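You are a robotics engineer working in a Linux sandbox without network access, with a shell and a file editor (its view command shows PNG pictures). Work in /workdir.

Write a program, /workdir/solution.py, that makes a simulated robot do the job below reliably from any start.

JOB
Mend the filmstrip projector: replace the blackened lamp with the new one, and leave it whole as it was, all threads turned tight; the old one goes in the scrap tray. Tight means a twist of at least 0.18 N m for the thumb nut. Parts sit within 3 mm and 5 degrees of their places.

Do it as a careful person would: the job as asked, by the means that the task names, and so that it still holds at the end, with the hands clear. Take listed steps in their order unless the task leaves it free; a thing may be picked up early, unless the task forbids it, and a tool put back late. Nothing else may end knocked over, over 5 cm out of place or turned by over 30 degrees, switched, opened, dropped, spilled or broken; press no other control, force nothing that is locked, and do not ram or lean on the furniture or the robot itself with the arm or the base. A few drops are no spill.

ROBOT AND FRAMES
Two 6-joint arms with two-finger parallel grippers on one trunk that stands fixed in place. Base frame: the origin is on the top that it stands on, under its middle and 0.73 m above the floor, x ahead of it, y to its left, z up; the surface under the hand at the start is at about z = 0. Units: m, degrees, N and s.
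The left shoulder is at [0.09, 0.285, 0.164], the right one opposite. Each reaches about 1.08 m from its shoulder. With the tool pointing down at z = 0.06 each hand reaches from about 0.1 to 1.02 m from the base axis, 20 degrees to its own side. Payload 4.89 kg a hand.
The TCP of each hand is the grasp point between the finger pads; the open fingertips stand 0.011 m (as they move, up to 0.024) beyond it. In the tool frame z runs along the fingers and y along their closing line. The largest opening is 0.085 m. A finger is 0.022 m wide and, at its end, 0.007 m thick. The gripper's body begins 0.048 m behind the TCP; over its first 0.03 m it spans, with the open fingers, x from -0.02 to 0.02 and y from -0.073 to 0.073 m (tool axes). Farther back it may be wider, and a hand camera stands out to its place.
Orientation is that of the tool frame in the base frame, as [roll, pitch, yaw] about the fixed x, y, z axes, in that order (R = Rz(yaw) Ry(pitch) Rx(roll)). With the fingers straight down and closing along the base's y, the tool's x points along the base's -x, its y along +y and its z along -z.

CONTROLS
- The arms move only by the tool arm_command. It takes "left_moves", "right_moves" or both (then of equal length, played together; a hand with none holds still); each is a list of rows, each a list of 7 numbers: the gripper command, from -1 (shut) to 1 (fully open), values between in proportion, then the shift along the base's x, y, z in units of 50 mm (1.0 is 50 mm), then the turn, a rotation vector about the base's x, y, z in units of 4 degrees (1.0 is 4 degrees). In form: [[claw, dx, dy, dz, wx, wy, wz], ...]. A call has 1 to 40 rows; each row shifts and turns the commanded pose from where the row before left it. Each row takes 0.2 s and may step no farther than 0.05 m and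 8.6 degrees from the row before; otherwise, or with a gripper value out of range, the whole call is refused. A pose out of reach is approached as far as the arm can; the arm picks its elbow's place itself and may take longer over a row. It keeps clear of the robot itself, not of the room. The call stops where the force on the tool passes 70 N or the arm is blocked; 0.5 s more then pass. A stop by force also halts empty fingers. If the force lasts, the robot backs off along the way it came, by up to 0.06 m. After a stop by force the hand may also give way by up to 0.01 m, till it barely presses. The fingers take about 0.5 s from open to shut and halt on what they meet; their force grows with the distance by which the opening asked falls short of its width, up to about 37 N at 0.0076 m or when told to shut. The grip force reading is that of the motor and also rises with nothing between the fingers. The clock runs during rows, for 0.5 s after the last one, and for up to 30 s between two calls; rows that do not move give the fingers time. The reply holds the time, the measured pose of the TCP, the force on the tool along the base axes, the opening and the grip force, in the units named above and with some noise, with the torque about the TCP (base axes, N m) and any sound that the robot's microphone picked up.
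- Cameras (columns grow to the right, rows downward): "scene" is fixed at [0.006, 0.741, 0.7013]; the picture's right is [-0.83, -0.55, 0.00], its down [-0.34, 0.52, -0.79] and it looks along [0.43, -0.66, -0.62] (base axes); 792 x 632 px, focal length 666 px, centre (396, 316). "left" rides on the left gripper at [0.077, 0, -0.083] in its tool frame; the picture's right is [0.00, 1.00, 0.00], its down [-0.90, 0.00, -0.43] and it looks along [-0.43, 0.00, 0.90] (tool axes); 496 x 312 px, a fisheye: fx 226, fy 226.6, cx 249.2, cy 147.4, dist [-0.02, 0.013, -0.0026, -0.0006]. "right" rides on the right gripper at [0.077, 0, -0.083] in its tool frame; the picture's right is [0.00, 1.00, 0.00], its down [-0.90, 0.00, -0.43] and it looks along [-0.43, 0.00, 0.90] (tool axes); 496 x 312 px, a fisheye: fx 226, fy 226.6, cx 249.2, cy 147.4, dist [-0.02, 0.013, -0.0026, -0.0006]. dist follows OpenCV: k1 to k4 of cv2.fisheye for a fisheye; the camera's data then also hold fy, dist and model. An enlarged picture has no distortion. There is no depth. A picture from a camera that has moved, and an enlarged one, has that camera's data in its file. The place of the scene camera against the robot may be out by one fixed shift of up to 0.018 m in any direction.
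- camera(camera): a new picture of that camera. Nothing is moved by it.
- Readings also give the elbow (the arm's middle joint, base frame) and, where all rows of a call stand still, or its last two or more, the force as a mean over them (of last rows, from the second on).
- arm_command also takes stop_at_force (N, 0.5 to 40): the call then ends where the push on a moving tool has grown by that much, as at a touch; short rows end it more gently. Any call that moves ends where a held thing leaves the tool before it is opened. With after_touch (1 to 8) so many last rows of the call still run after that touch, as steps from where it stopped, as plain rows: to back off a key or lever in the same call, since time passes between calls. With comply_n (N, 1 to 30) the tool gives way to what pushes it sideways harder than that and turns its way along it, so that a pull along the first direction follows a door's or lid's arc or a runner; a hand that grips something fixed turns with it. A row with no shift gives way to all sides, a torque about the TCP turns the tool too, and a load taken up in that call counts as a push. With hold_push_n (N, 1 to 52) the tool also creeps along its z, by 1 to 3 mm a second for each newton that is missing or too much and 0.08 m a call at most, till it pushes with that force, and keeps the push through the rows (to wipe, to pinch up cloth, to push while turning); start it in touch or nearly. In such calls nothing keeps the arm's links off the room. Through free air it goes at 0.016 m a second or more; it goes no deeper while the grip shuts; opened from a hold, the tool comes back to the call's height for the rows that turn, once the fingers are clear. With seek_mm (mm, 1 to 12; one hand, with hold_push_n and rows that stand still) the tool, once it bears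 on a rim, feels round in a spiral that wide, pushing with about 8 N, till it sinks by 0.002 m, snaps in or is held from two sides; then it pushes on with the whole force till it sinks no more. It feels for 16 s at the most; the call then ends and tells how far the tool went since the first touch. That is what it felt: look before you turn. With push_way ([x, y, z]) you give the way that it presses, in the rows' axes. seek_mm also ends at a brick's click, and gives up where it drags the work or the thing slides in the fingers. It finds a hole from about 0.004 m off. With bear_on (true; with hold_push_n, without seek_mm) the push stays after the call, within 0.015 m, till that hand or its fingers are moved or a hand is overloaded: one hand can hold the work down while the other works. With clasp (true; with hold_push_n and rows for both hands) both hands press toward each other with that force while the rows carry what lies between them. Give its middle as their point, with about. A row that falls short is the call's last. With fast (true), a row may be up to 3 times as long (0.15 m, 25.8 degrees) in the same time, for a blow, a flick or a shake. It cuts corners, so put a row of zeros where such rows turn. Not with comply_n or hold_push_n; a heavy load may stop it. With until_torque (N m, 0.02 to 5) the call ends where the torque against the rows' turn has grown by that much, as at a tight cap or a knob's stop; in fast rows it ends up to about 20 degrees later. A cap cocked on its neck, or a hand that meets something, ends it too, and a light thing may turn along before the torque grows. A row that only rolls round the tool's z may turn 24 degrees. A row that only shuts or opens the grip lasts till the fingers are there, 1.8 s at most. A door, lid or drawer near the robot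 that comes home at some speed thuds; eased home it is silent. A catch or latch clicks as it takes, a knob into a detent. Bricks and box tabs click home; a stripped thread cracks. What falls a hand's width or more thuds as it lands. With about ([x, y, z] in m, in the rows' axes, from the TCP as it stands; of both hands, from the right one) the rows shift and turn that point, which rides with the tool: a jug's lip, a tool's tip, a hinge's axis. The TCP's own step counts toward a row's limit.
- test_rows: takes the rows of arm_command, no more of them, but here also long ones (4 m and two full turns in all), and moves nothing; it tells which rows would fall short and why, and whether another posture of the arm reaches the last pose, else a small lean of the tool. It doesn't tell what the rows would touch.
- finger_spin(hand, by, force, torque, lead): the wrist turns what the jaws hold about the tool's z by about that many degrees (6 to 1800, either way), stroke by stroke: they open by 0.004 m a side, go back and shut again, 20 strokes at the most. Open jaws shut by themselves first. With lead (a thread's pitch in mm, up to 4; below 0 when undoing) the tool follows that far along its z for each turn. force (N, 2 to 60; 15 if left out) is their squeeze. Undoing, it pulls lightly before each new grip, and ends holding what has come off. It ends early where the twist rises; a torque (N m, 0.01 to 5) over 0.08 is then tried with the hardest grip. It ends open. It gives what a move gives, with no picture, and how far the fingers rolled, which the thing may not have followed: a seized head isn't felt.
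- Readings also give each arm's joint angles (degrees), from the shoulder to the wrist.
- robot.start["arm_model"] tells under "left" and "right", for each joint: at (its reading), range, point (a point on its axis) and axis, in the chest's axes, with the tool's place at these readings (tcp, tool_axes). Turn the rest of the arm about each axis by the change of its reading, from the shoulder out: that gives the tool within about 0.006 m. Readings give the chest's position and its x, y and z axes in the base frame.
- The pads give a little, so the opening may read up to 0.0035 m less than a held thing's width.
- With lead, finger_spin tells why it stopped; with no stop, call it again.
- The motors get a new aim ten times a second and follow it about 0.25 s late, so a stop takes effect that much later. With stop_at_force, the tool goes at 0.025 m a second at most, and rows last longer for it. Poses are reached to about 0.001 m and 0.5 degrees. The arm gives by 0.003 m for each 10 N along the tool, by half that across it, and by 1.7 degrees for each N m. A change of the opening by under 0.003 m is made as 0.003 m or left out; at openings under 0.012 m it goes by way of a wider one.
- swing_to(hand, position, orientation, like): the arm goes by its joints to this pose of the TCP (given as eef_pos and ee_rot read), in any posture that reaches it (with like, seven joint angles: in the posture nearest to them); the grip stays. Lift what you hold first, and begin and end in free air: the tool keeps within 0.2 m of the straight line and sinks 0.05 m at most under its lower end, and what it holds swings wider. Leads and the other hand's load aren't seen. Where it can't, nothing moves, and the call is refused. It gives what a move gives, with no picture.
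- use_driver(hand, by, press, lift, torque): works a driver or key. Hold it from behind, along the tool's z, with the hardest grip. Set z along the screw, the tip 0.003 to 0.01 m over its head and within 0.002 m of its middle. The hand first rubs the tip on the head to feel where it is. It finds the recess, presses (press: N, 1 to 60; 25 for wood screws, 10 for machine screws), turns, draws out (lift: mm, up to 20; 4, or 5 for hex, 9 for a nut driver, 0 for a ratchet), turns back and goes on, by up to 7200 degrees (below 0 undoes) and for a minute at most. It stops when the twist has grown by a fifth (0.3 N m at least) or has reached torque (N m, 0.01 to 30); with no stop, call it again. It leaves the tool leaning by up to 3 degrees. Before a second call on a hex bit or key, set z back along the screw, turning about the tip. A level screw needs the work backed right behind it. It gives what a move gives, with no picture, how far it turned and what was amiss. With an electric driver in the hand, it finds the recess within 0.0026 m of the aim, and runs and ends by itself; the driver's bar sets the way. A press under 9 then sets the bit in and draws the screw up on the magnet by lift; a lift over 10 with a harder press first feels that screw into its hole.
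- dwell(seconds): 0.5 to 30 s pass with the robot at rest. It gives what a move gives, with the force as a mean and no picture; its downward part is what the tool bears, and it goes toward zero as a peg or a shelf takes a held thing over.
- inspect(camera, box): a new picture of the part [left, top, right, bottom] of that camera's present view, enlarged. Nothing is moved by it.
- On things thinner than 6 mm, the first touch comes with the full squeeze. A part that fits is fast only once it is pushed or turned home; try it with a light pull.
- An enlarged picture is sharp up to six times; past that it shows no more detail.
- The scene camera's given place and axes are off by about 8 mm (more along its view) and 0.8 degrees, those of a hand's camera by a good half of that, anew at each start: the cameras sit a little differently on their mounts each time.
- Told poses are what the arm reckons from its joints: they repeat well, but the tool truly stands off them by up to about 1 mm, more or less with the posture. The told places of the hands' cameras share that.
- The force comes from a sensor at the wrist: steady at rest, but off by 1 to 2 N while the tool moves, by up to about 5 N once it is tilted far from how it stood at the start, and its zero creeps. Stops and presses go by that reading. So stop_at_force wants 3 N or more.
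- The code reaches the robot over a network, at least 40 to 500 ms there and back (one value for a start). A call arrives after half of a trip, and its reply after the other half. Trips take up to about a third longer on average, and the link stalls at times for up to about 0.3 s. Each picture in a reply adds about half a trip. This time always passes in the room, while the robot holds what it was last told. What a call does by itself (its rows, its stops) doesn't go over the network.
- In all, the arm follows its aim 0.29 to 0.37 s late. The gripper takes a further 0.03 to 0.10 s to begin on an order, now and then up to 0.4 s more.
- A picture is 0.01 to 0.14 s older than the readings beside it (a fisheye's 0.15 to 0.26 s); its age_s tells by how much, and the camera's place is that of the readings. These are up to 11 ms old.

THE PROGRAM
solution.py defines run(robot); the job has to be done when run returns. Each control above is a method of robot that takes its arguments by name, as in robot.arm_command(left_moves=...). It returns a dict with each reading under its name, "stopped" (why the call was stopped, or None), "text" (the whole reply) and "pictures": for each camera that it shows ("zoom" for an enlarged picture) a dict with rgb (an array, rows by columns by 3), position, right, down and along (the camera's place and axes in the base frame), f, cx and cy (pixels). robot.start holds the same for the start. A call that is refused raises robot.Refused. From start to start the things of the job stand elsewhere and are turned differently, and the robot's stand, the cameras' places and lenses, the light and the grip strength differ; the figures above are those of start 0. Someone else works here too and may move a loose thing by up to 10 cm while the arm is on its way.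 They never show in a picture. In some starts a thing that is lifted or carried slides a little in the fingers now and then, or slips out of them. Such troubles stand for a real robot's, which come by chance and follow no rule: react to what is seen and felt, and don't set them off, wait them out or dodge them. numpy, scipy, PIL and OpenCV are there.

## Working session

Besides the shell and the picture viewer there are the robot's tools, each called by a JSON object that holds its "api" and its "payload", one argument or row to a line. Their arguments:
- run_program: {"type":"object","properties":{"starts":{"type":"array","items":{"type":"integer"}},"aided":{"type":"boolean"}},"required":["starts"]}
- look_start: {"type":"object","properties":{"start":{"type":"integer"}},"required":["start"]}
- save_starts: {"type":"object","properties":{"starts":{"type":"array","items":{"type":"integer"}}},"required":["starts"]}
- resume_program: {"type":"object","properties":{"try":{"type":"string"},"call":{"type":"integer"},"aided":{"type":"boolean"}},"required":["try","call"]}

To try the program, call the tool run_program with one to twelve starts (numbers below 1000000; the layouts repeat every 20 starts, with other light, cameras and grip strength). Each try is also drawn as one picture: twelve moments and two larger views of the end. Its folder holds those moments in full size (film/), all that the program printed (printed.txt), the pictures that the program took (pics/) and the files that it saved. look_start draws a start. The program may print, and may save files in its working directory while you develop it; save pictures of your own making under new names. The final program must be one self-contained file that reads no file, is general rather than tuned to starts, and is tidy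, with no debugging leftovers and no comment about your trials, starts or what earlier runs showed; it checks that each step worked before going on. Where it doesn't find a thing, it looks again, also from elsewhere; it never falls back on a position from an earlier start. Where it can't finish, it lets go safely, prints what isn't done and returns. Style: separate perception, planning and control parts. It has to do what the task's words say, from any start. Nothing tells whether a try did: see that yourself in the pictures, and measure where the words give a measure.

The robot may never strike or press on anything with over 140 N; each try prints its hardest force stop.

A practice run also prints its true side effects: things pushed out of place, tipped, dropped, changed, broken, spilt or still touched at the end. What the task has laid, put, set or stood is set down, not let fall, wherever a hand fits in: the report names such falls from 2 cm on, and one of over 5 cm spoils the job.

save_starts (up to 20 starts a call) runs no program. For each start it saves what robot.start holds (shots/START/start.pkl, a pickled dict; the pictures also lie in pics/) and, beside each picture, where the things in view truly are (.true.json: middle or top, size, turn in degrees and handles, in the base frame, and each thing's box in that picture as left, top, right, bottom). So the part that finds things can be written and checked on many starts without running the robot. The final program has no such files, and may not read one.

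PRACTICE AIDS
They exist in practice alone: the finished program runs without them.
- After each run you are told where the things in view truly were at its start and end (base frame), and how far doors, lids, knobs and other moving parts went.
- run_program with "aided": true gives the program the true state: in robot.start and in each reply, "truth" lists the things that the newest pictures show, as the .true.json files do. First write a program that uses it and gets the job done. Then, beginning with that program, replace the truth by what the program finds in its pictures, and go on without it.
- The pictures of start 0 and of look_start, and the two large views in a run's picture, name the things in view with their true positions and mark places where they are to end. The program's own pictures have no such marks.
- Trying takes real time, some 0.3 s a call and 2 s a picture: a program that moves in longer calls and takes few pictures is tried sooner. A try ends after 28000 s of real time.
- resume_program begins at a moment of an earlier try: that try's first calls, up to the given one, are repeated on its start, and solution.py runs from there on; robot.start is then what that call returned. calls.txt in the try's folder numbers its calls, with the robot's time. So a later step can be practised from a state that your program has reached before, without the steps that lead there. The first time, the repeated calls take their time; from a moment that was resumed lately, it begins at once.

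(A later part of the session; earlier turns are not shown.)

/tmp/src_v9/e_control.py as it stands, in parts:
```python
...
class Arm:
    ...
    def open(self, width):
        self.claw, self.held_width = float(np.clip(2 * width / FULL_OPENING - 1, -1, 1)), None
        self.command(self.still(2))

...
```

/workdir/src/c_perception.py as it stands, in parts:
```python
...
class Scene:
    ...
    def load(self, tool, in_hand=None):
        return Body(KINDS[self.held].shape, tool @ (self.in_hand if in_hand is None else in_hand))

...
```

View /workdir/pics/b.png

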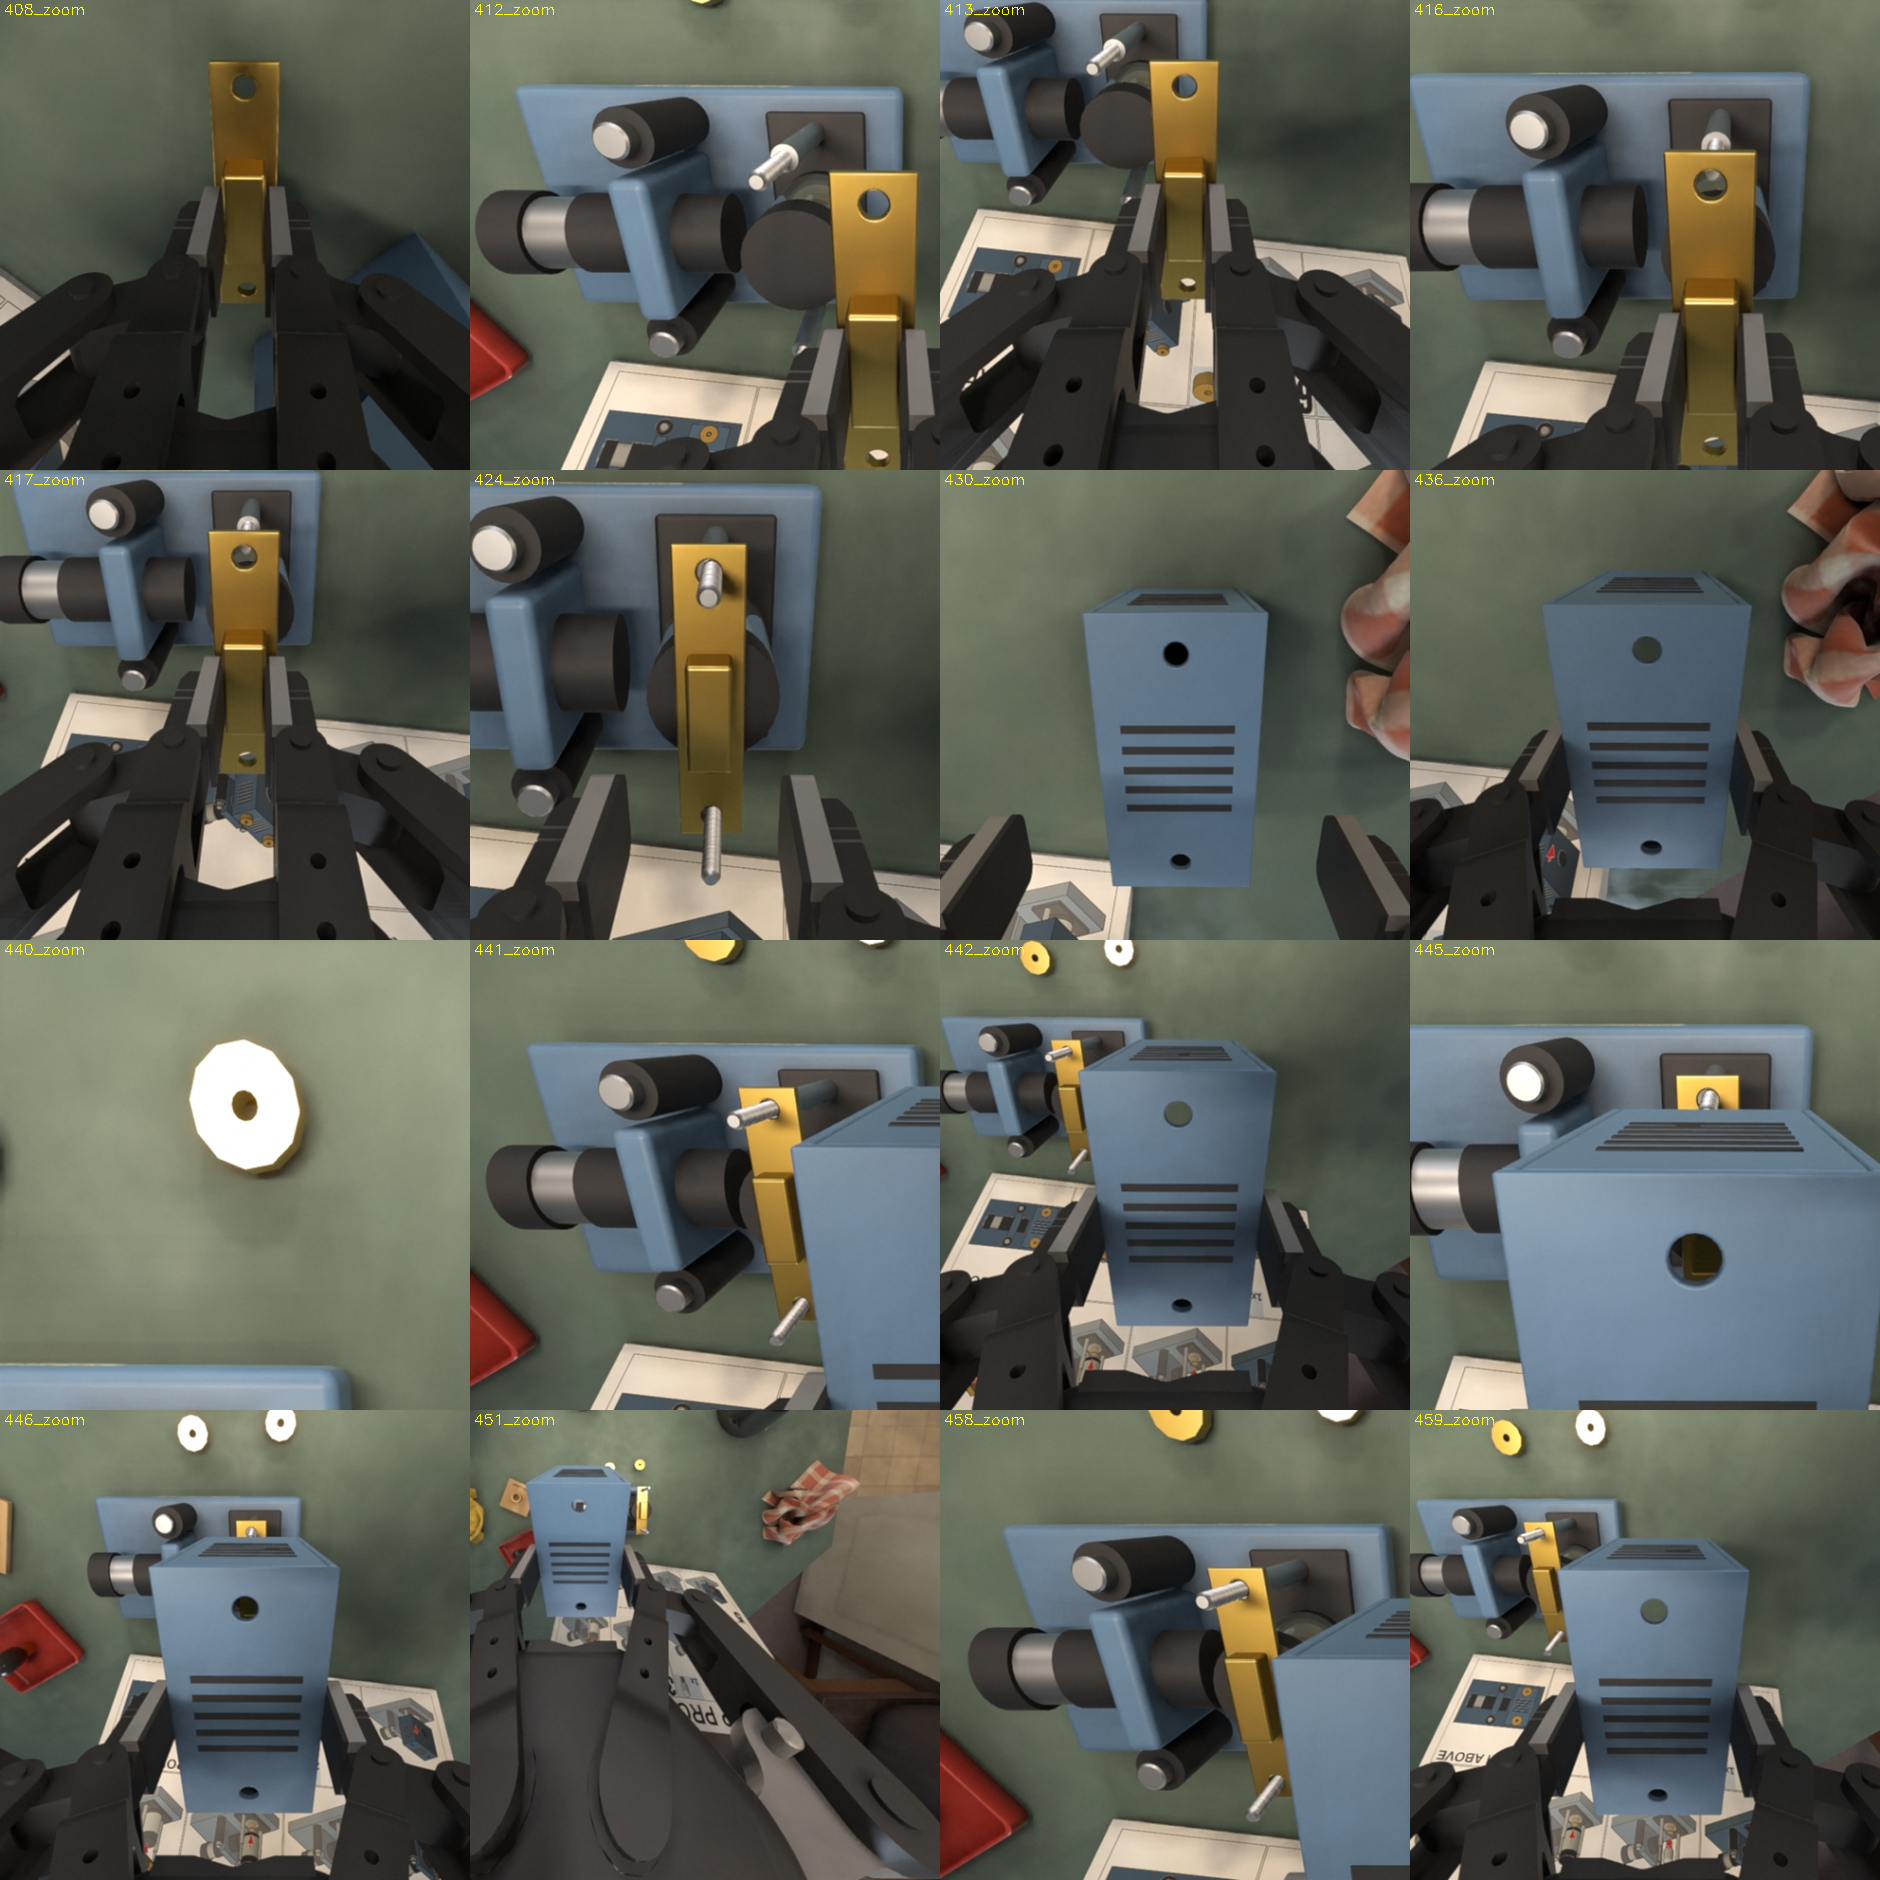

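View /workdir/pics/a.png

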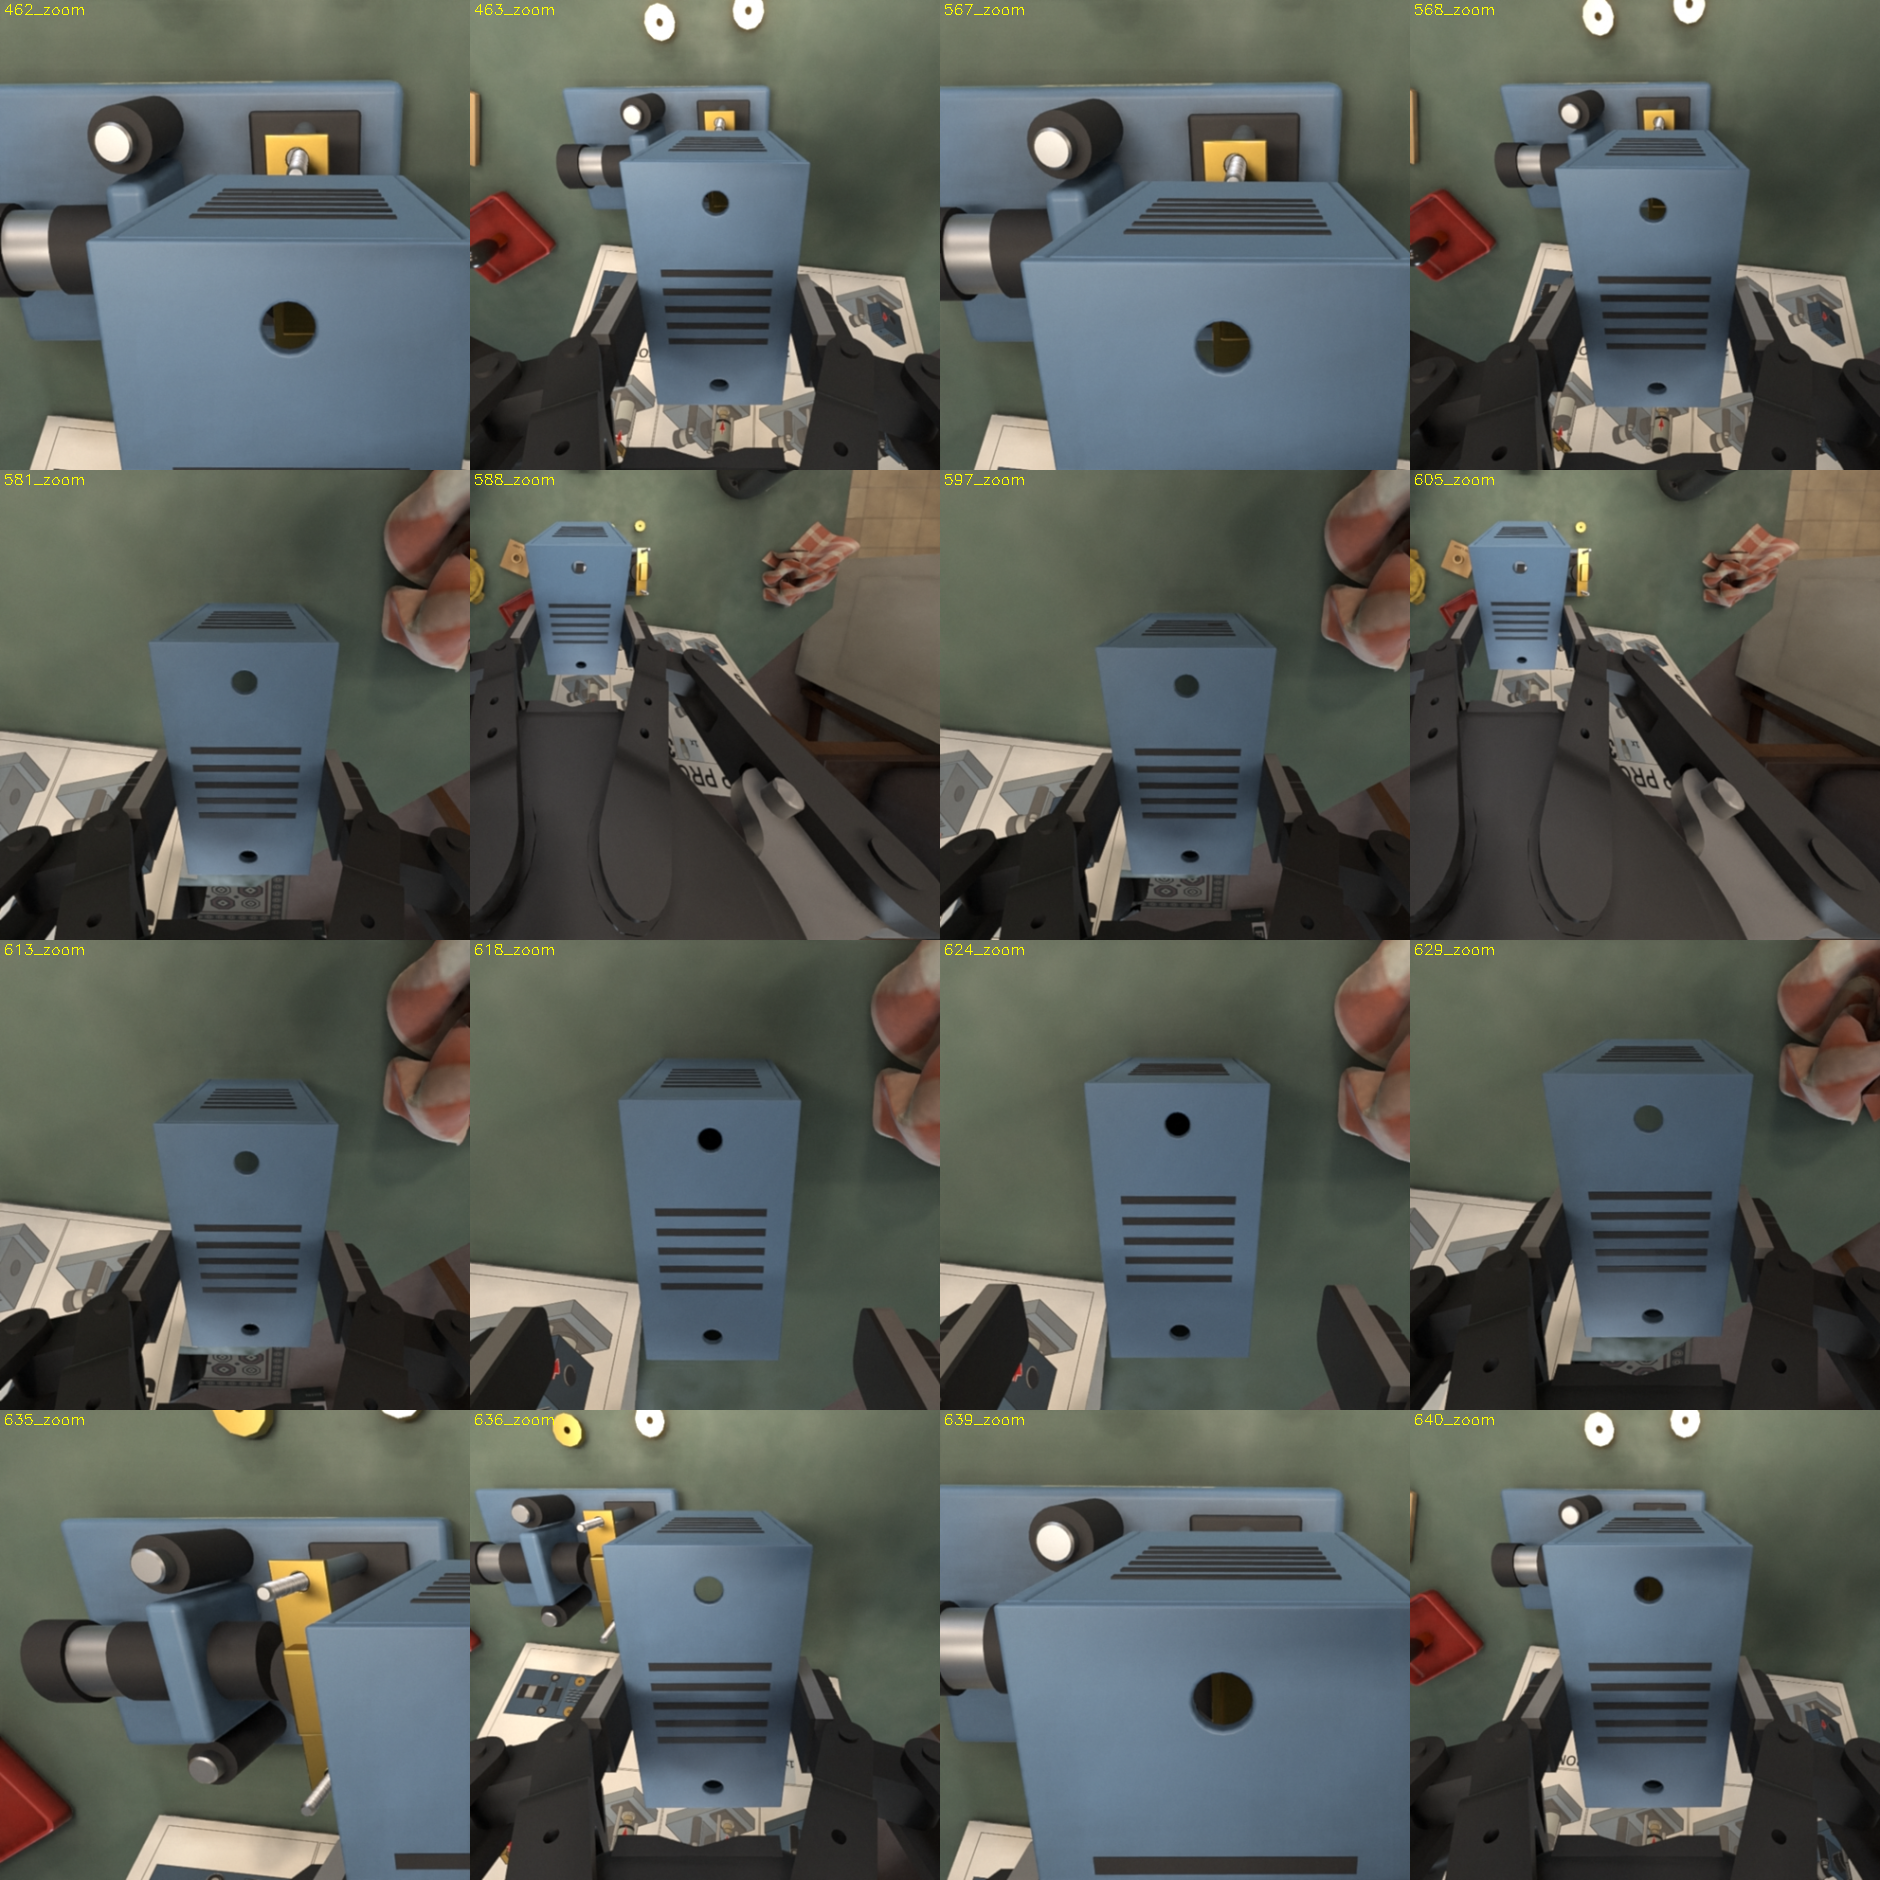

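```bash
cd /workdir; cat dev/pl.py; cat src/a_geometry.py | sed -n 1,215p
```

```text
import sys,pickle,glob,time,os,numpy as np,cv2
np.set_printoptions(precision=4,suppress=True,linewidth=200)
exec(compile('\n\n'.join(open(f).read() for f in sorted(glob.glob('/workdir/src/*.py'))),'src','exec'))
I4=np.eye(4)
_cache={}
def records(run):
    d=sorted(glob.glob(f'/workdir/runs/{run}*'))[0]
    if d not in _cache:
        out={}; f=open(d+'/views.pkl','rb')
        while True:
            try: r=pickle.load(f); r['dir']=d; out[r['n']]=r
            except EOFError: break
        fs=sorted((f for f in glob.glob(d+'/pics/*.png') if '/000_' not in f),key=lambda f:int(os.path.basename(f).split('_')[0]))
        for r,f in zip(out.values(),fs[len(fs)-len(out):]): r['file']=f
        _cache[d]=out
    return _cache[d]
def scene_of(r):
    s=Scene(); s.poses=dict(r['poses']); s.mounted=set(r['mounted']); s.held=r['held']; s.in_hand=r['in_hand']; return s
def load(run,n):
    r=records(run)[n]; pic=dict(r['lens']); pic['rgb']=cv2.imread(r['file'])[:,:,::-1]
    s=scene_of(r); b={'hand':hand(r['tool'],r['opening']),**s.bodies()}
    if s.held: b[s.held]=s.load(r['tool'])
    v=View(pic,r['corr'],r['tc'],b); v.r=r; v.scene=s; v.n=n
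    return v
def eye_of(v):
    e=Eye.__new__(Eye); e.scene=v.scene; e.view=lambda *a: v; return e
def draw(v,bodies,scale=2,im=None,col=(0,255,0)):
    if im is None: im=cv2.resize(v.lens['rgb'][:,:,::-1],None,fx=scale,fy=scale,interpolation=cv2.INTER_CUBIC)
    for b in bodies:
        P,n=v.outline(b); dots(v,carry(b.pose,P),im,scale,col)
    return im
def dots(v,P,im,scale,col=(0,255,0)):
    for u in v.project(P): cv2.circle(im,tuple(int(round(((a+0.5)*scale-0.5)*16)) for a in u),14,col,-1,cv2.LINE_AA,4)
def crop(v,im,scale,P,half):
    u=(v.project(P)*scale).astype(int); h=int(half/v.pixel_size(P)*scale)
    return cv2.resize(cv2.getRectSubPix(im,(2*h,2*h),tuple(map(float,u))),(300,300))
def tile(ims,cols,out='/workdir/pics/a.png',W=None):
    if W: ims=[cv2.resize(i,(W,int(W*i.shape[0]/i.shape[1])),interpolation=cv2.INTER_AREA) for i in ims]
    H=max(i.shape[0] for i in ims); Wd=max(i.shape[1] for i in ims)
    ims=[cv2.copyMakeBorder(i,0,H-i.shape[0],0,Wd-i.shape[1],cv2.BORDER_CONSTANT) for i in ims]
    while len(ims)%cols: ims.append(np.zeros_like(ims[0]))
    cv2.imwrite(out,np.vstack([np.hstack(ims[i:i+cols]) for i in range(0,len(ims),cols)]))
def brief(T,sh=None):
    p=place(T) if sh is None else carry(T,sh.middle)
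    return '(%.1f %.1f %.1f) yaw %.1f tilt %.1f'%(*(p*1000),heading(T[:3,0] if tilt(T)<45 else T[:3,2]),tilt(T))
"""Replace the blackened lamp of a filmstrip projector with the new one.

The left arm does the work and looks with its own camera. Lengths are in metres, angles in
degrees, and poses are 4 x 4 matrices in the base frame unless a name says otherwise.
"""
import itertools
from contextlib import suppress
from copy import copy
from dataclasses import dataclass
from functools import lru_cache, partial

import cv2
import numpy as np
from numpy.linalg import inv, norm
from scipy import ndimage
from scipy.optimize import least_squares
from scipy.spatial.transform import Rotation


class Failure(Exception):
    """A step did not work."""


# ==================================================================================================
# Geometry
# ==================================================================================================

def turn(x=0.0, y=0.0, z=0.0):
    """The pose that turns by a rotation vector."""
    pose = np.eye(4)
    pose[:3, :3] = cv2.Rodrigues(np.radians([x, y, z], dtype=float))[0]
    return pose


def shift(x=0.0, y=0.0, z=0.0):
    pose = np.eye(4)
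    pose[:3, 3] = x, y, z
    return pose


def place(pose):
    return pose[:3, 3]


def carry(pose, points):
    return np.asarray(points) @ pose[:3, :3].T + place(pose)


def about(pivot, motion):
    """A motion given in the frame `pivot`, in the outer frame."""
    return pivot @ motion @ inv(pivot)


def turned(pose, rotation):
    """The pose turned about its own origin by a rotation given in the outer frame."""
    return about(shift(*place(pose)), rotation) @ pose


def rotation_between(start, end):
    return Rotation.from_matrix(end[:3, :3] @ start[:3, :3].T).as_rotvec(degrees=True)


def swing(start, end):
    """The rotation vector that takes one unit vector to another by the shortest way."""
    axis = np.cross(start, end)
    return axis / max(norm(axis), 1e-12) * np.degrees(np.arctan2(norm(axis), np.dot(start, end)))


def unit(vectors):
    return vectors / np.maximum(norm(vectors, axis=-1, keepdims=True), 1e-12)


def heading(vector):
    return np.degrees(np.arctan2(vector[1], vector[0]))


def tilt(pose):
    return np.degrees(np.arccos(np.clip(pose[2, 2], -1, 1)))


def levelling(pose):
    """The shortest turn that sets a pose upright."""
    return turn(*swing(pose[:3, 2], (0, 0, 1)))


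def apart(point, others, distance=0.02):
    return all(norm(point - other) > distance for other in others)


def grid(xs, ys, z=0.0):
    x, y = np.meshgrid(xs, ys, indexing="ij")
    return np.stack([x, y, np.full_like(x, z)], -1)


def line(start, end, step=0.001):
    """Points along a straight edge, each with the edge's direction."""
    start, end = np.asarray(start, float), np.asarray(end, float)
    count = int(np.clip(norm(end - start) / step, 2, 100))
    points = start + np.outer((np.arange(count) + 0.5) / count, end - start)
    return np.c_[points, np.tile(unit(end - start), (count, 1))]


def polygon(corners):
    return np.vstack([line(a, b) for a, b in zip(corners, np.roll(corners, -1, 0))])


def rectangle(x0, x1, y0, y1, z):
    return polygon([(x0, y0, z), (x1, y0, z), (x1, y1, z), (x0, y1, z)])


def circle(radius, z, x=0.0, y=0.0):
    angle = np.linspace(0, 2 * np.pi, int(max(24, 6000 * radius)), endpoint=False)
    c, s = np.cos(angle), np.sin(angle)
    return np.c_[x + radius * c, y + radius * s, z + 0 * c, -s, c, 0 * c]


def moved(pose, samples):
    """Points with directions (n x 6) in the outer frame."""
    return np.c_[carry(pose, samples[:, :3]), samples[:, 3:] @ pose[:3, :3].T]


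def outer_distance(gaps):
    return norm(np.maximum(gaps, 0), axis=-1) + np.minimum(gaps.max(-1), 0)


class Block:
    """A box between two corners."""

    def __init__(self, x0, x1, y0, y1, z0, z1, opaque=True):
        self.opaque = opaque
        self.low, self.high = np.array([x0, y0, z0]), np.array([x1, y1, z1])
        uprights = [line((x, y, z0), (x, y, z1)) for x in (x0, x1) for y in (y0, y1)]
        self.edges = np.vstack([rectangle(x0, x1, y0, y1, z) for z in (z0, z1)] + uprights)
        self.skin = np.empty((0, 6))
        self.points = np.vstack([self.edges[::7, :3], *itertools.product((x0, x1), (y0, y1), (z0, z1))])

    def distance(self, points):
        return outer_distance(np.maximum(self.low - points, points - self.high))


class Round:
    """A body of revolution about an upright axis, from pairs of height and radius."""

    def __init__(self, *profile, x=0.0, y=0.0, opaque=True):
        self.opaque = opaque
        self.heights, self.radii = np.array(profile, float).T
        self.axis = np.array([x, y])
        self.edges = np.vstack([circle(r, z, x, y) for z, r in (profile[0], profile[-1])])
        self.points = np.vstack([circle(r, z, x, y)[::6, :3] for z, r in profile])
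        side = [line((r0, 0, z0), (r1, 0, z1)) for (z0, r0), (z1, r1) in zip(profile, profile[1:])]
        bends = [np.r_[r, 0, z, unit(before[-1, 3:] * (1 - share) + after[0, 3:] * share)]
                 for (z, r), before, after in zip(profile[1:], side, side[1:])
                 for share in np.linspace(0, 1, 12)]
        side = np.vstack(side + bends)
        side[:, 3:] = np.cross([0, 1, 0], side[:, 3:])
        self.skin = np.vstack([moved(shift(x, y) @ turn(z=a), side) for a in range(0, 360, 5)])

    def distance(self, points):
        z = points[..., 2]
        out = norm(points[..., :2] - self.axis, axis=-1) - np.interp(z, self.heights, self.radii)
        along = np.maximum(self.heights[0] - z, z - self.heights[-1])
        return outer_distance(np.stack([out, along], -1))


class Shape:
    """Solids whose edges show in a picture, marks drawn on them, and bulk that only takes room.

    `sideways` is the shape that shows instead to an eye beside or under it.
    """

    def __init__(self, solids=(), marks=(), bulk=(), sideways=None):
        self.solids, self.sideways = [*solids, *bulk], sideways
        self.edges = np.vstack([np.empty((0, 6)), *(solid.edges for solid in solids), *marks])
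        self.skin = np.vstack([np.empty((0, 6)), *(solid.skin for solid in solids)])
        self.points = np.vstack([solid.points for solid in self.solids])
        self.middle = np.round((self.points.min(0) + self.points.max(0)) / 2, 3)
        self.radius = norm(self.points - self.middle, axis=1).max()

    def distance(self, points, opaque=False):
        return np.min([solid.distance(points) for solid in self.solids if solid.opaque or not opaque], axis=0)

    def outline(self, eye):
        """Edges and rims as they run for an eye in the shape's frame, hidden ones included."""
        if self.sideways and eye[2] < abs(eye[1]):
            return self.sideways.outline(eye)
        sight = unit(eye - self.skin[:, :3])
        rim = np.abs(np.sum(sight * self.skin[:, 3:], 1)) < 0.045
        rims = np.c_[self.skin[rim, :3], np.cross(sight[rim], self.skin[rim, 3:])]
        return np.vstack([self.edges, rims])


@dataclass
class Body:
    shape: Shape
    pose: np.ndarray

    @property
    def middle(self):
        return carry(self.pose, self.shape.middle)

    @property
    def points(self):
        return carry(self.pose, self.shape.points)

    def distance(self, points, opaque=False):
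        return self.shape.distance(carry(inv(self.pose), points), opaque)

    def gap(self, other, enough=0.03):
        """The distance to another body; beyond `enough` it is only a lower bound."""
        bound = norm(self.middle - other.middle) - self.shape.radius - other.shape.radius
        if bound > enough:
            return bound
        return min(self.distance(other.points).min(), other.distance(self.points).min())
```

```bash
cd /workdir; python - <<'E'
import json,glob,numpy as np
for n in (430,436,441,442,445,446,458,459,462,463,476,480,493,497,510,515,528,532,545,549,563,567,568,581,597,613,618,624,629,635,636,639,640):
    j=json.load(open(glob.glob(f'runs/045_start3022/pics/{n}_*.json')[0])); print(n,np.round(j['position'],4),np.round(j['along'],3))
print(j.keys())
E
cat dev/build.py; ls runs/043_start* -d; ls runs/043_start3000 2>/dev/null | head -30
```

```text
430 [0.3072 0.4103 0.2431] [ 0.432 -0.013 -0.902]
436 [0.3077 0.4085 0.2186] [ 0.427 -0.002 -0.904]
441 [0.2529 0.2099 0.3593] [ 0.431  0.003 -0.902]
442 [0.2529 0.2099 0.3593] [ 0.431  0.003 -0.902]
445 [0.253  0.1228 0.3469] [ 0.48  -0.004 -0.877]
446 [0.253  0.1228 0.3469] [ 0.48  -0.004 -0.877]
458 [0.2535 0.2134 0.355 ] [ 0.478 -0.004 -0.878]
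459 [0.2536 0.2134 0.355 ] [ 0.478 -0.004 -0.878]
462 [0.2511 0.1234 0.345 ] [ 0.498 -0.005 -0.867]
463 [0.2511 0.1234 0.345 ] [ 0.498 -0.005 -0.867]
476 [0.2523 0.214  0.3537] [ 0.484 -0.009 -0.875]
480 [0.2515 0.1237 0.3454] [ 0.494 -0.008 -0.869]
493 [0.252  0.2125 0.3531] [ 0.487 -0.005 -0.874]
497 [0.2505 0.124  0.3445] [ 0.501 -0.012 -0.866]
510 [0.2514 0.2142 0.3533] [ 0.493 -0.01  -0.87 ]
515 [0.2506 0.1248 0.3447] [ 0.497 -0.016 -0.868]
528 [0.2508 0.2133 0.3514] [ 0.503 -0.009 -0.864]
532 [0.2506 0.1239 0.3437] [ 0.501 -0.017 -0.865]
545 [0.2496 0.2134 0.3513] [ 0.511 -0.011 -0.86 ]
549 [0.249  0.1249 0.3437] [ 0.514 -0.017 -0.857]
563 [0.2497 0.2146 0.3495] [ 0.516 -0.01  -0.856]
567 [0.2479 0.1247 0.3422] [ 0.525 -0.015 -0.851]
568 [0.2479 0.1247 0.3422] [ 0.525 -0.015 -0.851]
581 [0.3454 0.4184 0.2041] [ 0.518 -0.014 -0.855]
597 [0.3435 0.4204 0.2007] [ 0.548 -0.016 -0.836]
613 [0.3414 0.4201 0.2042] [ 0.553 -0.013 -0.833]
618 [0.3357 0.4155 0.2485] [ 0.496  0.006 -0.869]
624 [0.3472 0.4152 0.2436] [ 0.431  0.009 -0.902]
629 [0.348  0.4156 0.218 ] [ 0.428  0.014 -0.904]
635 [0.2535 0.211  0.3583] [ 0.428 -0.001 -0.904]
636 [0.2535 0.211  0.3583] [ 0.428 -0.001 -0.904]
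639 [0.2526 0.1196 0.3501] [ 0.428  0.008 -0.904]
640 [0.2526 0.1196 0.3501] [ 0.428  0.008 -0.904]
dict_keys(['position', 'right', 'down', 'along', 'f', 'cx', 'cy', 'age_s'])
"""build.py [final|dbg] [stop=N] [resume=RUN:STEP] [extra=file]"""
import sys,glob,base64,zlib
a=dict(x.split('=') for x in sys.argv[2:])
s='\n\n'.join(open(f).read().strip('\n')+'\n' for f in sorted(glob.glob('/workdir/src/*.py')))
if sys.argv[1]=='dbg':
    s+=open('/workdir/dev/dbg.py').read()+'STOP = %s\n'%a.get('stop')
    if 'resume' in a:
        import pickle
        r,i=a['resume'].split(':'); b=open(f'/workdir/runs/{r}/state{int(i):02d}.pkl','rb').read()
        s+='RESUME = pickle.loads(zlib.decompress(base64.b64decode(%r)))\n'%base64.b64encode(zlib.compress(b))
        print('resume try',r,'call',pickle.loads(b)['n'])
    else: s+='RESUME = None\n'
    if 'extra' in a: s+=open(a['extra']).read()
open('/workdir/solution.py','w').write(s)
compile(s,'solution.py','exec')
runs/043_start3000
runs/043_start3001
runs/043_start3002
runs/043_start3003
runs/043_start3004
runs/043_start3005
runs/043_start3006
runs/043_start3007
runs/043_start3008
runs/043_start3009
runs/043_start3010
runs/043_start3011
calls.txt
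film
film.png
pics
printed.txt
solution.py
```

{"api": "save_starts", "payload": {
  "starts": [3021,3022]
}}

```text
shots/3021: start.pkl, pics/000_scene.true.json, pics/000_right.true.json, pics/000_left.true.json
shots/3022: start.pkl, pics/000_scene.true.json, pics/000_right.true.json, pics/000_left.true.json
```

```bash
cd /workdir; cat dev/dbg.py; cat src/d_planning.py | sed -n 1,140p
```

```text
# ---------------- debug hooks (development only) ----------------
import pickle, time, traceback, base64, zlib
np.set_printoptions(precision=4, suppress=True, linewidth=200)
_LOG = open('log.txt', 'w'); _N = [0]; _TRUTH = {}; _J = []
def log(*a):
    print(*a, file=_LOG, flush=True)
def _b(T, sh=None):
    p = place(T) if sh is None else carry(T, sh.middle)
    return '(%.1f %.1f %.1f) yaw %.1f tilt %.1f' % (*(p * 1000), heading(T[:3, 0] if tilt(T) < 45 else T[:3, 2]), tilt(T))
_TN = {'projector': 'filmstrip projector', 'leaflet': 'projector leaflet', 'tray': 'scrap tray', 'holder': 'lamp holder', 'hood': 'lamp hood',
       'clamp bar': 'bar', 'chimney': 'chimney', 'first nut': 'thumb nut', 'second nut': 'thumb nut', 'old lamp': 'blackened lamp', 'new lamp': 'new lamp'}
def _err(name, T):
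    m = carry(T, KINDS[name].shape.middle)
    if name == 'projector': m = carry(T, (0, -0.055, 0.075))
    c = [t for t in _TRUTH.get('t', []) if 'centre' in t and _TN[name] in t['name']]
    if not c: return ''
    t = min(c, key=lambda t: norm(np.array(t['centre']) - m))
    return 'ERR %s true yaw %s tilt %s' % (np.round((m - t['centre']) * 1000, 1), t.get('yaw'), t.get('tilt'))
_call = Arm.call
def _dcall(self, control, **k):
    _N[0] += 1
    try: r = _call(self, control, **k)
    except Failure as e:
        log(_N[0], control, 'REFUSED', e); raise
    if 'truth' in r and control in ('camera', 'inspect'): _TRUTH['t'] = r['truth']
    if control in ('camera', 'inspect'): return r
    extra = [l[:220] for l in r['text'].split('\n') if not l.startswith(('left_', 'right_', 'chest', 'time:', 'left joints allow', 'right joints allow', 'truth'))]
    if control == 'test_rows':
        if 'every row is in reach' not in r['text']: log(_N[0], 'test', *extra)
        return r
    o = {a: b for a, b in k.items() if 'moves' not in a and a != 'hand'}
    h = self.side
    log(_N[0], control[:3], r.get('time'), h[0], r[h + '_eef_pos'], r[h + '_ee_rot'], 'F', r[h + '_contact_force'], 'w', r[h + '_grip_width'], o or '', *extra)
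    return r
Arm.call = _dcall
def _state(sc):
    return dict(poses={k: v.copy() for k, v in sc.poses.items()}, mounted=set(sc.mounted), held=sc.held, in_hand=sc.in_hand)
_view = Eye.view
_VIEWS = open('views.pkl', 'wb')
def _dview(self, *a):
    v = _view(self, *a); v.n = _N[0]
    pickle.dump(dict(n=v.n, lens={k: x for k, x in v.lens.items() if k != 'rgb'}, corr=self.correction, tc=v.table_colour, opening=self.arm.opening,
                     tool=v.bodies['hand'].pose, truth=_TRUTH.get('t'), **_state(self.scene)), _VIEWS); _VIEWS.flush()
    return v
Eye.view = _dview
_FITS = []
_fit = fit_edges
def fit_edges(views, body, *a, **k):
    r = _fit(views, body, *a, **k); _FITS.append((views[-1], Body(body.shape, r[0]), r[1])); return r
def _overlay(tag, fit):
    v, b, s = fit
    im = v.lens['rgb'][:, :, ::-1].copy()
    P, _ = v.outline(b)
    for u in v.project(carry(b.pose, P)): cv2.circle(im, tuple(int(round(a * 16)) for a in u), 12, (0, 255, 0), -1, cv2.LINE_AA, 4)
    cv2.imwrite('o%03d_%s.jpg' % (v.n, tag.replace(' ', '')), im)
_measure = Eye.measure
def _dmeasure(self, name, view, *a, **k):
    _FITS.clear(); before = self.scene.poses[name].copy(); t = time.process_time()
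    r = _measure(self, name, view, *a, **k); f = max(_FITS, key=lambda f: f[2])
    log('   measure', view.n, name, r, 'sup %.2f' % f[2], _b(f[1].pose), 'moved', np.round((place(f[1].pose) - place(before)) * 1000, 1), _err(name, f[1].pose), '%.1fs' % (time.process_time() - t))
    _overlay(name, f); return r
Eye.measure = _dmeasure
_ml = Eye.measure_load
def _dml(self):
    _FITS.clear(); before = self.scene.in_hand.copy(); t = time.process_time()
    r = _ml(self); f = max(_FITS, key=lambda f: f[2]); ih = inv(f[0].bodies['hand'].pose) @ f[1].pose; sh = KINDS[self.scene.held].shape
    log('   load', f[0].n, self.scene.held, r, 'sup %.2f' % f[2], 'moved', np.round((carry(ih, sh.middle) - carry(before, sh.middle)) * 1000, 1), np.round(rotation_between(before, ih), 1), _err(self.scene.held, f[1].pose), '%.1fs' % (time.process_time() - t))
    _overlay('load', f); return r
Eye.measure_load = _dml
_find = Eye.find
def _dfind(self, name, *a, **k):
    _FITS.clear(); t = time.process_time(); r = _find(self, name, *a, **k)
    log('   find', _N[0], name, 'leads', len({f[0].n for f in _FITS}), [(round(float(m), 2), _b(p, KINDS[name].shape), _err(name, p)[:26]) for m, p in r], '%.1fs' % (time.process_time() - t))
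    if _FITS: _overlay('find' + name, max(_FITS, key=lambda f: f[2]))
    return r
Eye.find = _dfind
def _logged(fn):
    f = getattr(Eye, fn)
    def g(self, name, *a, **k):
        _FITS.clear(); t = time.process_time(); r = f(self, name, *a, **k)
        log('  ', fn, _N[0], name, r, sorted({(round(x[2], 2), round(tilt(x[1].pose))) for x in _FITS})[::-1][:3], (_b(self.scene.poses[name]), _err(name, self.scene.poses[name])) if r else '', '%.1fs' % (time.process_time() - t))
        if _FITS: _overlay(fn + name, max(_FITS, key=lambda x: x[2]))
        return r
    setattr(Eye, fn, g)
_logged('make_out'); _logged('finds_seated')
_sm = solve_mount
def solve_mount(views, poses):
    r = _sm(views, poses); log('   mount', np.round(place(r[0]) * 1000, 1), np.round(rotation_between(np.eye(4), r[0]), 2), _b(r[1]), 'rms %.2f' % r[2], [round(f[2], 2) for f in _FITS[-4:]]); return r
def _timed(cls, name):
    f = getattr(cls, name)
    def g(self, *a, **k):
        t = time.process_time()
        try: return f(self, *a, **k)
        finally:
            if time.process_time() - t > 1.5: log('   slow', name, '%.1fs' % (time.process_time() - t))
    setattr(cls, name, g)
for _c, _n in ((Planner, 'grip'), (Planner, 'set_down'), (Planner, 'first_route'), (Eye, 'missing')): _timed(_c, _n)
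_note = Job.note
def _dnote(self, failure):
    log('!! FAIL', type(failure).__name__, failure, [f.name for f in traceback.extract_tb(failure.__traceback__)][1:]); _note(self, failure)
Job.note = _dnote
_attempt = Job.attempt
def _dattempt(self, label, step):
    labels = [l for l, _ in self.steps()]; i = labels.index(label)
    if RESUME:
        if i < RESUME['i']: return True
        if i == RESUME['i']:
            vars(self.scene).update(RESUME['scene']); vars(self.scene.table).update(RESUME['table']); vars(self.eye).update(RESUME['eye'])
            self.arm.claw = RESUME['claw']; _N[0] = RESUME['n']; vars(self).update(RESUME.get('job', {}))
            for _name in RESUME.get('job', {}).get('rough', ()):
                if KINDS[_name].pinches and _name not in self.scene.mounted: self.lost.add(_name)
            if self.lost: self.recover()
    if STOP is not None and i > STOP: return True
    _DROP['step'] = i
    log('==', i, label, 'after call', _N[0], 'cpu %.0f' % time.process_time())
    pickle.dump(dict(i=i, n=_N[0], scene=_state(self.scene), table=vars(self.scene.table), claw=self.arm.claw, job=dict(lost=self.lost, fitted=self.fitted),
                     eye={k: v for k, v in vars(self.eye).items() if k in ('correction', 'table_colour', 'mount')},
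                     start={k: v for k, v in self.robot.start.items() if k in ('arm_model', 'chest position')}, lens={k: v for k, v in self.eye.lens.items() if k != 'rgb'}), open('state%02d.pkl' % i, 'wb'))
    return _attempt(self, label, step)
Job.attempt = _dattempt
_run = run
def run(robot):
    if RESUME:
        robot.start.update(RESUME['start']); robot.start['pictures'] = {'left': dict(RESUME['lens'], rgb=np.zeros((312, 496, 3), np.uint8))}
    try: _run(robot)
    except Exception:
        log(traceback.format_exc()); raise
# ---- fault injection: DROPS = [(part, n-th hold of it, share of the carried distance in m)], chosen per start by PLAN
_DROP = {'count': {}, 'left': None}
_hold = Job.hold
def _dhold(self, name, grip):
    _hold(self, name, grip)
    _DROP['left'] = _plan(self.robot).pop(_DROP['step'], None)
Job.hold = _dhold
def _plan(robot):
    if 'plan' not in _DROP:
        lamp = [t['centre'] for t in robot.start.get('truth', []) if t['name'] == 'new lamp']
        key = min(LAMPS, key=lambda k: norm(np.array(LAMPS[k]) - lamp[0])) if lamp and not RESUME else 'resume'
        _DROP['plan'] = PLAN.get(key, {}); log('   plan', key, _DROP['plan'])
    return _DROP['plan']
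_follow = Arm.follow
def _dfollow(self, path):
    if self.held_width is not None and _DROP['left'] is not None:
        for i, (a, b) in enumerate(zip([self.pose, *path], path)):
            _DROP['left'] -= norm(place(a) - place(b))
            if _DROP['left'] <= 0:
                _DROP['left'] = None; w = self.held_width
                rows = self.rows(path[:i + 2]); rows[-1][0] = min(1, 2 * (w + 0.008) / FULL_OPENING - 1)
                self.held_width = None; log('   INJECT drop')
                self.command(rows + [[rows[-1][0], 0, 0, 0, 0, 0, 0]] * 2); self.held_width = w
                self.command(self.still(2))
                return _follow(self, path[i + 2:] or path[-1:])
    return _follow(self, path)
Arm.follow = _dfollow
LAMPS = {0: [0.183, -0.203, 0.013], 1: [0.325, -0.218, 0.023], 2: [0.292, -0.143, 0.023], 3: [0.25, -0.127, 0.013], 4: [0.236, -0.184, 0.015], 5: [0.252, -0.188, 0.023], 6: [0.225, -0.22, 0.015], 7: [0.369, -0.212, 0.012], 8: [0.317, -0.152, 0.022], 9: [0.321, -0.161, 0.023], 10: [0.282, -0.241, 0.012], 11: [0.329, -0.188, 0.022], 12: [0.279, -0.2, 0.023], 13: [0.286, -0.163, 0.017], 14: [0.285, -0.278, 0.013], 15: [0.318, -0.164, 0.012], 16: [0.307, -0.231, 0.023], 17: [0.27, -0.204, 0.023], 18: [0.299, -0.113, 0.013], 19: [0.294, -0.142, 0.023]}
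PLAN = {}
# ==================================================================================================
# Planning
# ==================================================================================================

# Where the parts are laid out round the projector, in its frame, so that none is carried over another.
LAYOUT = {"new lamp": (-0.105, -0.205, 0), "first nut": (-0.115, -0.06, 0), "second nut": (-0.12, 0.02, 0),
          "hood": (0.055, 0.29, 0), "clamp bar": (0.03, 0.175, 0), "chimney": (0, 0.097, 0),
          "old lamp": (0.05, -0.20, 0)}


class NoWay(Failure):
    """None of the poses asked for can be reached."""


class Hemmed(Failure):
    """The hand can't get at a part."""

    def __init__(self, name):
        super().__init__(f"no grip on the {name} is free and within reach")
        self.name = name


def straight(start, end, step=0.03, other_way=False):
    """Poses from one to another along a line; `other_way` takes the long way round the tool's z."""
    lean = swing(start[:3, 2], end[:3, 2])
    roll = heading((inv(turned(start, turn(*lean))) @ end)[:3, 0])
    if other_way:
        roll -= np.copysign(360, roll)
    way = place(end) - place(start)
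    count = int(np.ceil(max(norm(way) / step, np.hypot(norm(lean), roll) / 8, 1)))
    return [shift(*way * share) @ turned(start, turn(*lean * share)) @ turn(z=roll * share)
            for share in np.arange(1, count + 1) / count]


def pointing_down(point, yaw=0.0, pitch=0.0):
    return shift(*point) @ turn(z=yaw) @ DOWN @ turn(y=pitch)


def at_height(pose, height):
    return shift(z=height - pose[2, 3]) @ pose


def backed_off(tool, distance=0.055):
    return tool @ shift(z=-distance)


def lookouts(point, unlike=(), screens=()):
    """Poses from which the hand's camera sees a point from near by, but not as the given views do.

    Those from which one of the screens would hide it come last.
    """
    def screened(tool):
        sight = np.linspace(carry(tool, CAMERA.middle), point, 30)[:-3]
        return any(body.distance(sight).min() < 0.005 for body in screens)

    tools = [pointing_down(point + (0, 0, height), yaw) @ shift(y=aside)
             for height, aside, yaw in itertools.product((0.11, 0.16, 0.22), (0, 0.07, -0.07), (0, 90, -90, 180))]
    eyes = [view.eye[:2] for view in unlike]
    return sorted((tool for tool in tools if apart(carry(tool, CAMERA.middle)[:2], eyes, 0.055)), key=screened)


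class Chain:
    """The arm's joints, to keep a path within their ranges and the wrist clear of things."""

    def __init__(self, start, side):
        model, chest = start["arm_model"][side], np.array(start["chest position"])
        self.used = [index for index, axis in enumerate(model["axis"]) if norm(axis) > 0.5]
        self.points = np.array(model["point"])[self.used] + chest
        self.axes = unit(np.array(model["axis"])[self.used])
        self.rest = np.array(model["at"])[self.used]
        self.limits = np.array(model["range"])[self.used] + (4, -4)
        self.tool = shift(*(model["tcp"] + chest))
        self.tool[:3, :3] = Rotation.from_matrix(np.array(model["tool_axes"]).T).as_matrix()

    def forward(self, angles):
        motion, points, axes = np.eye(4), [], []
        for point, axis, angle in zip(self.points, self.axes, angles - self.rest):
            points.append(carry(motion, point))
            axes.append(motion[:3, :3] @ axis)
            motion = motion @ shift(*point) @ turn(*axis * angle) @ shift(*-point)
        return motion @ self.tool, np.array(points), np.array(axes)

    def wrists(self, path, joints):
        """The wrist's joint centres along a path, or None where a joint would leave its range."""
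        angles, centres = np.array(joints)[self.used], []
        for goal in path:
            for _ in range(12):
                tool, points, axes = self.forward(angles)
                error = np.r_[place(goal) - place(tool), np.radians(rotation_between(tool, goal))]
                if np.abs(error).max() < 1e-3:
                    break
                slopes = np.c_[np.cross(axes, place(tool) - points), axes].T
                change = np.linalg.solve(slopes.T @ slopes + 1e-6 * np.eye(6), slopes.T @ error)
                angles = angles + np.degrees(np.clip(change, -0.5, 0.5))
            if np.abs(error).max() > 1e-3 or np.any((angles < self.limits[:, 0]) | (angles > self.limits[:, 1])):
                return None
            centres += [points[3] - 0.02 * axes[3], points[4], points[5]]
        return np.array(centres)


@dataclass
class Grip:
    """How a part is to be taken: the pinch, the part's pose, and its pose in the tool frame."""
    pinch: Pinch
    part: np.ndarray
    in_hand: np.ndarray

    @property
    def tool(self):
        return self.part @ inv(self.in_hand)


def grip_on(kind, pose, pinch, closing, lean=0, aside=0):
    """The grip that closes along a level direction, the tool leaning about it."""
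    if not kind.period:
        across = np.cross(pose[:3, 2], (0, 0, 1)) if pinch.way else closing
        pose = pose @ turn(z=heading(pose[:3, :3].T @ across) - 90)
    if pinch.way:
        closing = pose[:3, :3] @ pinch.way * np.sign(pose[:3, :3] @ pinch.way @ closing)
    tool = pointing_down(carry(pose, (0, 0, pinch.height)), heading(closing) - 90)
    tool = turned(tool, turn(*swing(tool[:3, 1], closing))) @ shift(x=aside) @ turn(y=lean)
    sine, cosine = np.sin(np.radians(lean)), np.cos(np.radians(lean))
    ground = max(carry(pose, kind.shape.points)[:, 2].min(), 0)
    depth = min(pinch.depth, tool[2, 3] - ground - 0.001 - abs(closing[2]) * pinch.opening / 2)
    beyond = (depth - (PAD - 0.005 * abs(sine)) * abs(sine)) / cosine
    tool = tool @ shift(0.005 * sine, 0, beyond - fingertip(pinch.width))
    return Grip(pinch, pose, inv(tool) @ pose)


def grips(kind, pose):
    """Every grip on a part as it lies, the plainest first."""
    for pinch in kind.pinches:
        if pinch.way:
            lines = [pose[:3, :3] @ pinch.way]
        elif abs(pose[2, 2]) < 0.9:
            lines = [unit(np.cross(pose[:3, 2], (0, 0, 1)))]
        else:
            lines = [turn(z=yaw)[:3, 1] for yaw in range(0, 180, 30)]
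        closings = sorted((line * side for line in lines for side in (1, -1) if abs(line[2]) < 0.5),
                          key=lambda closing: -closing[1])
```

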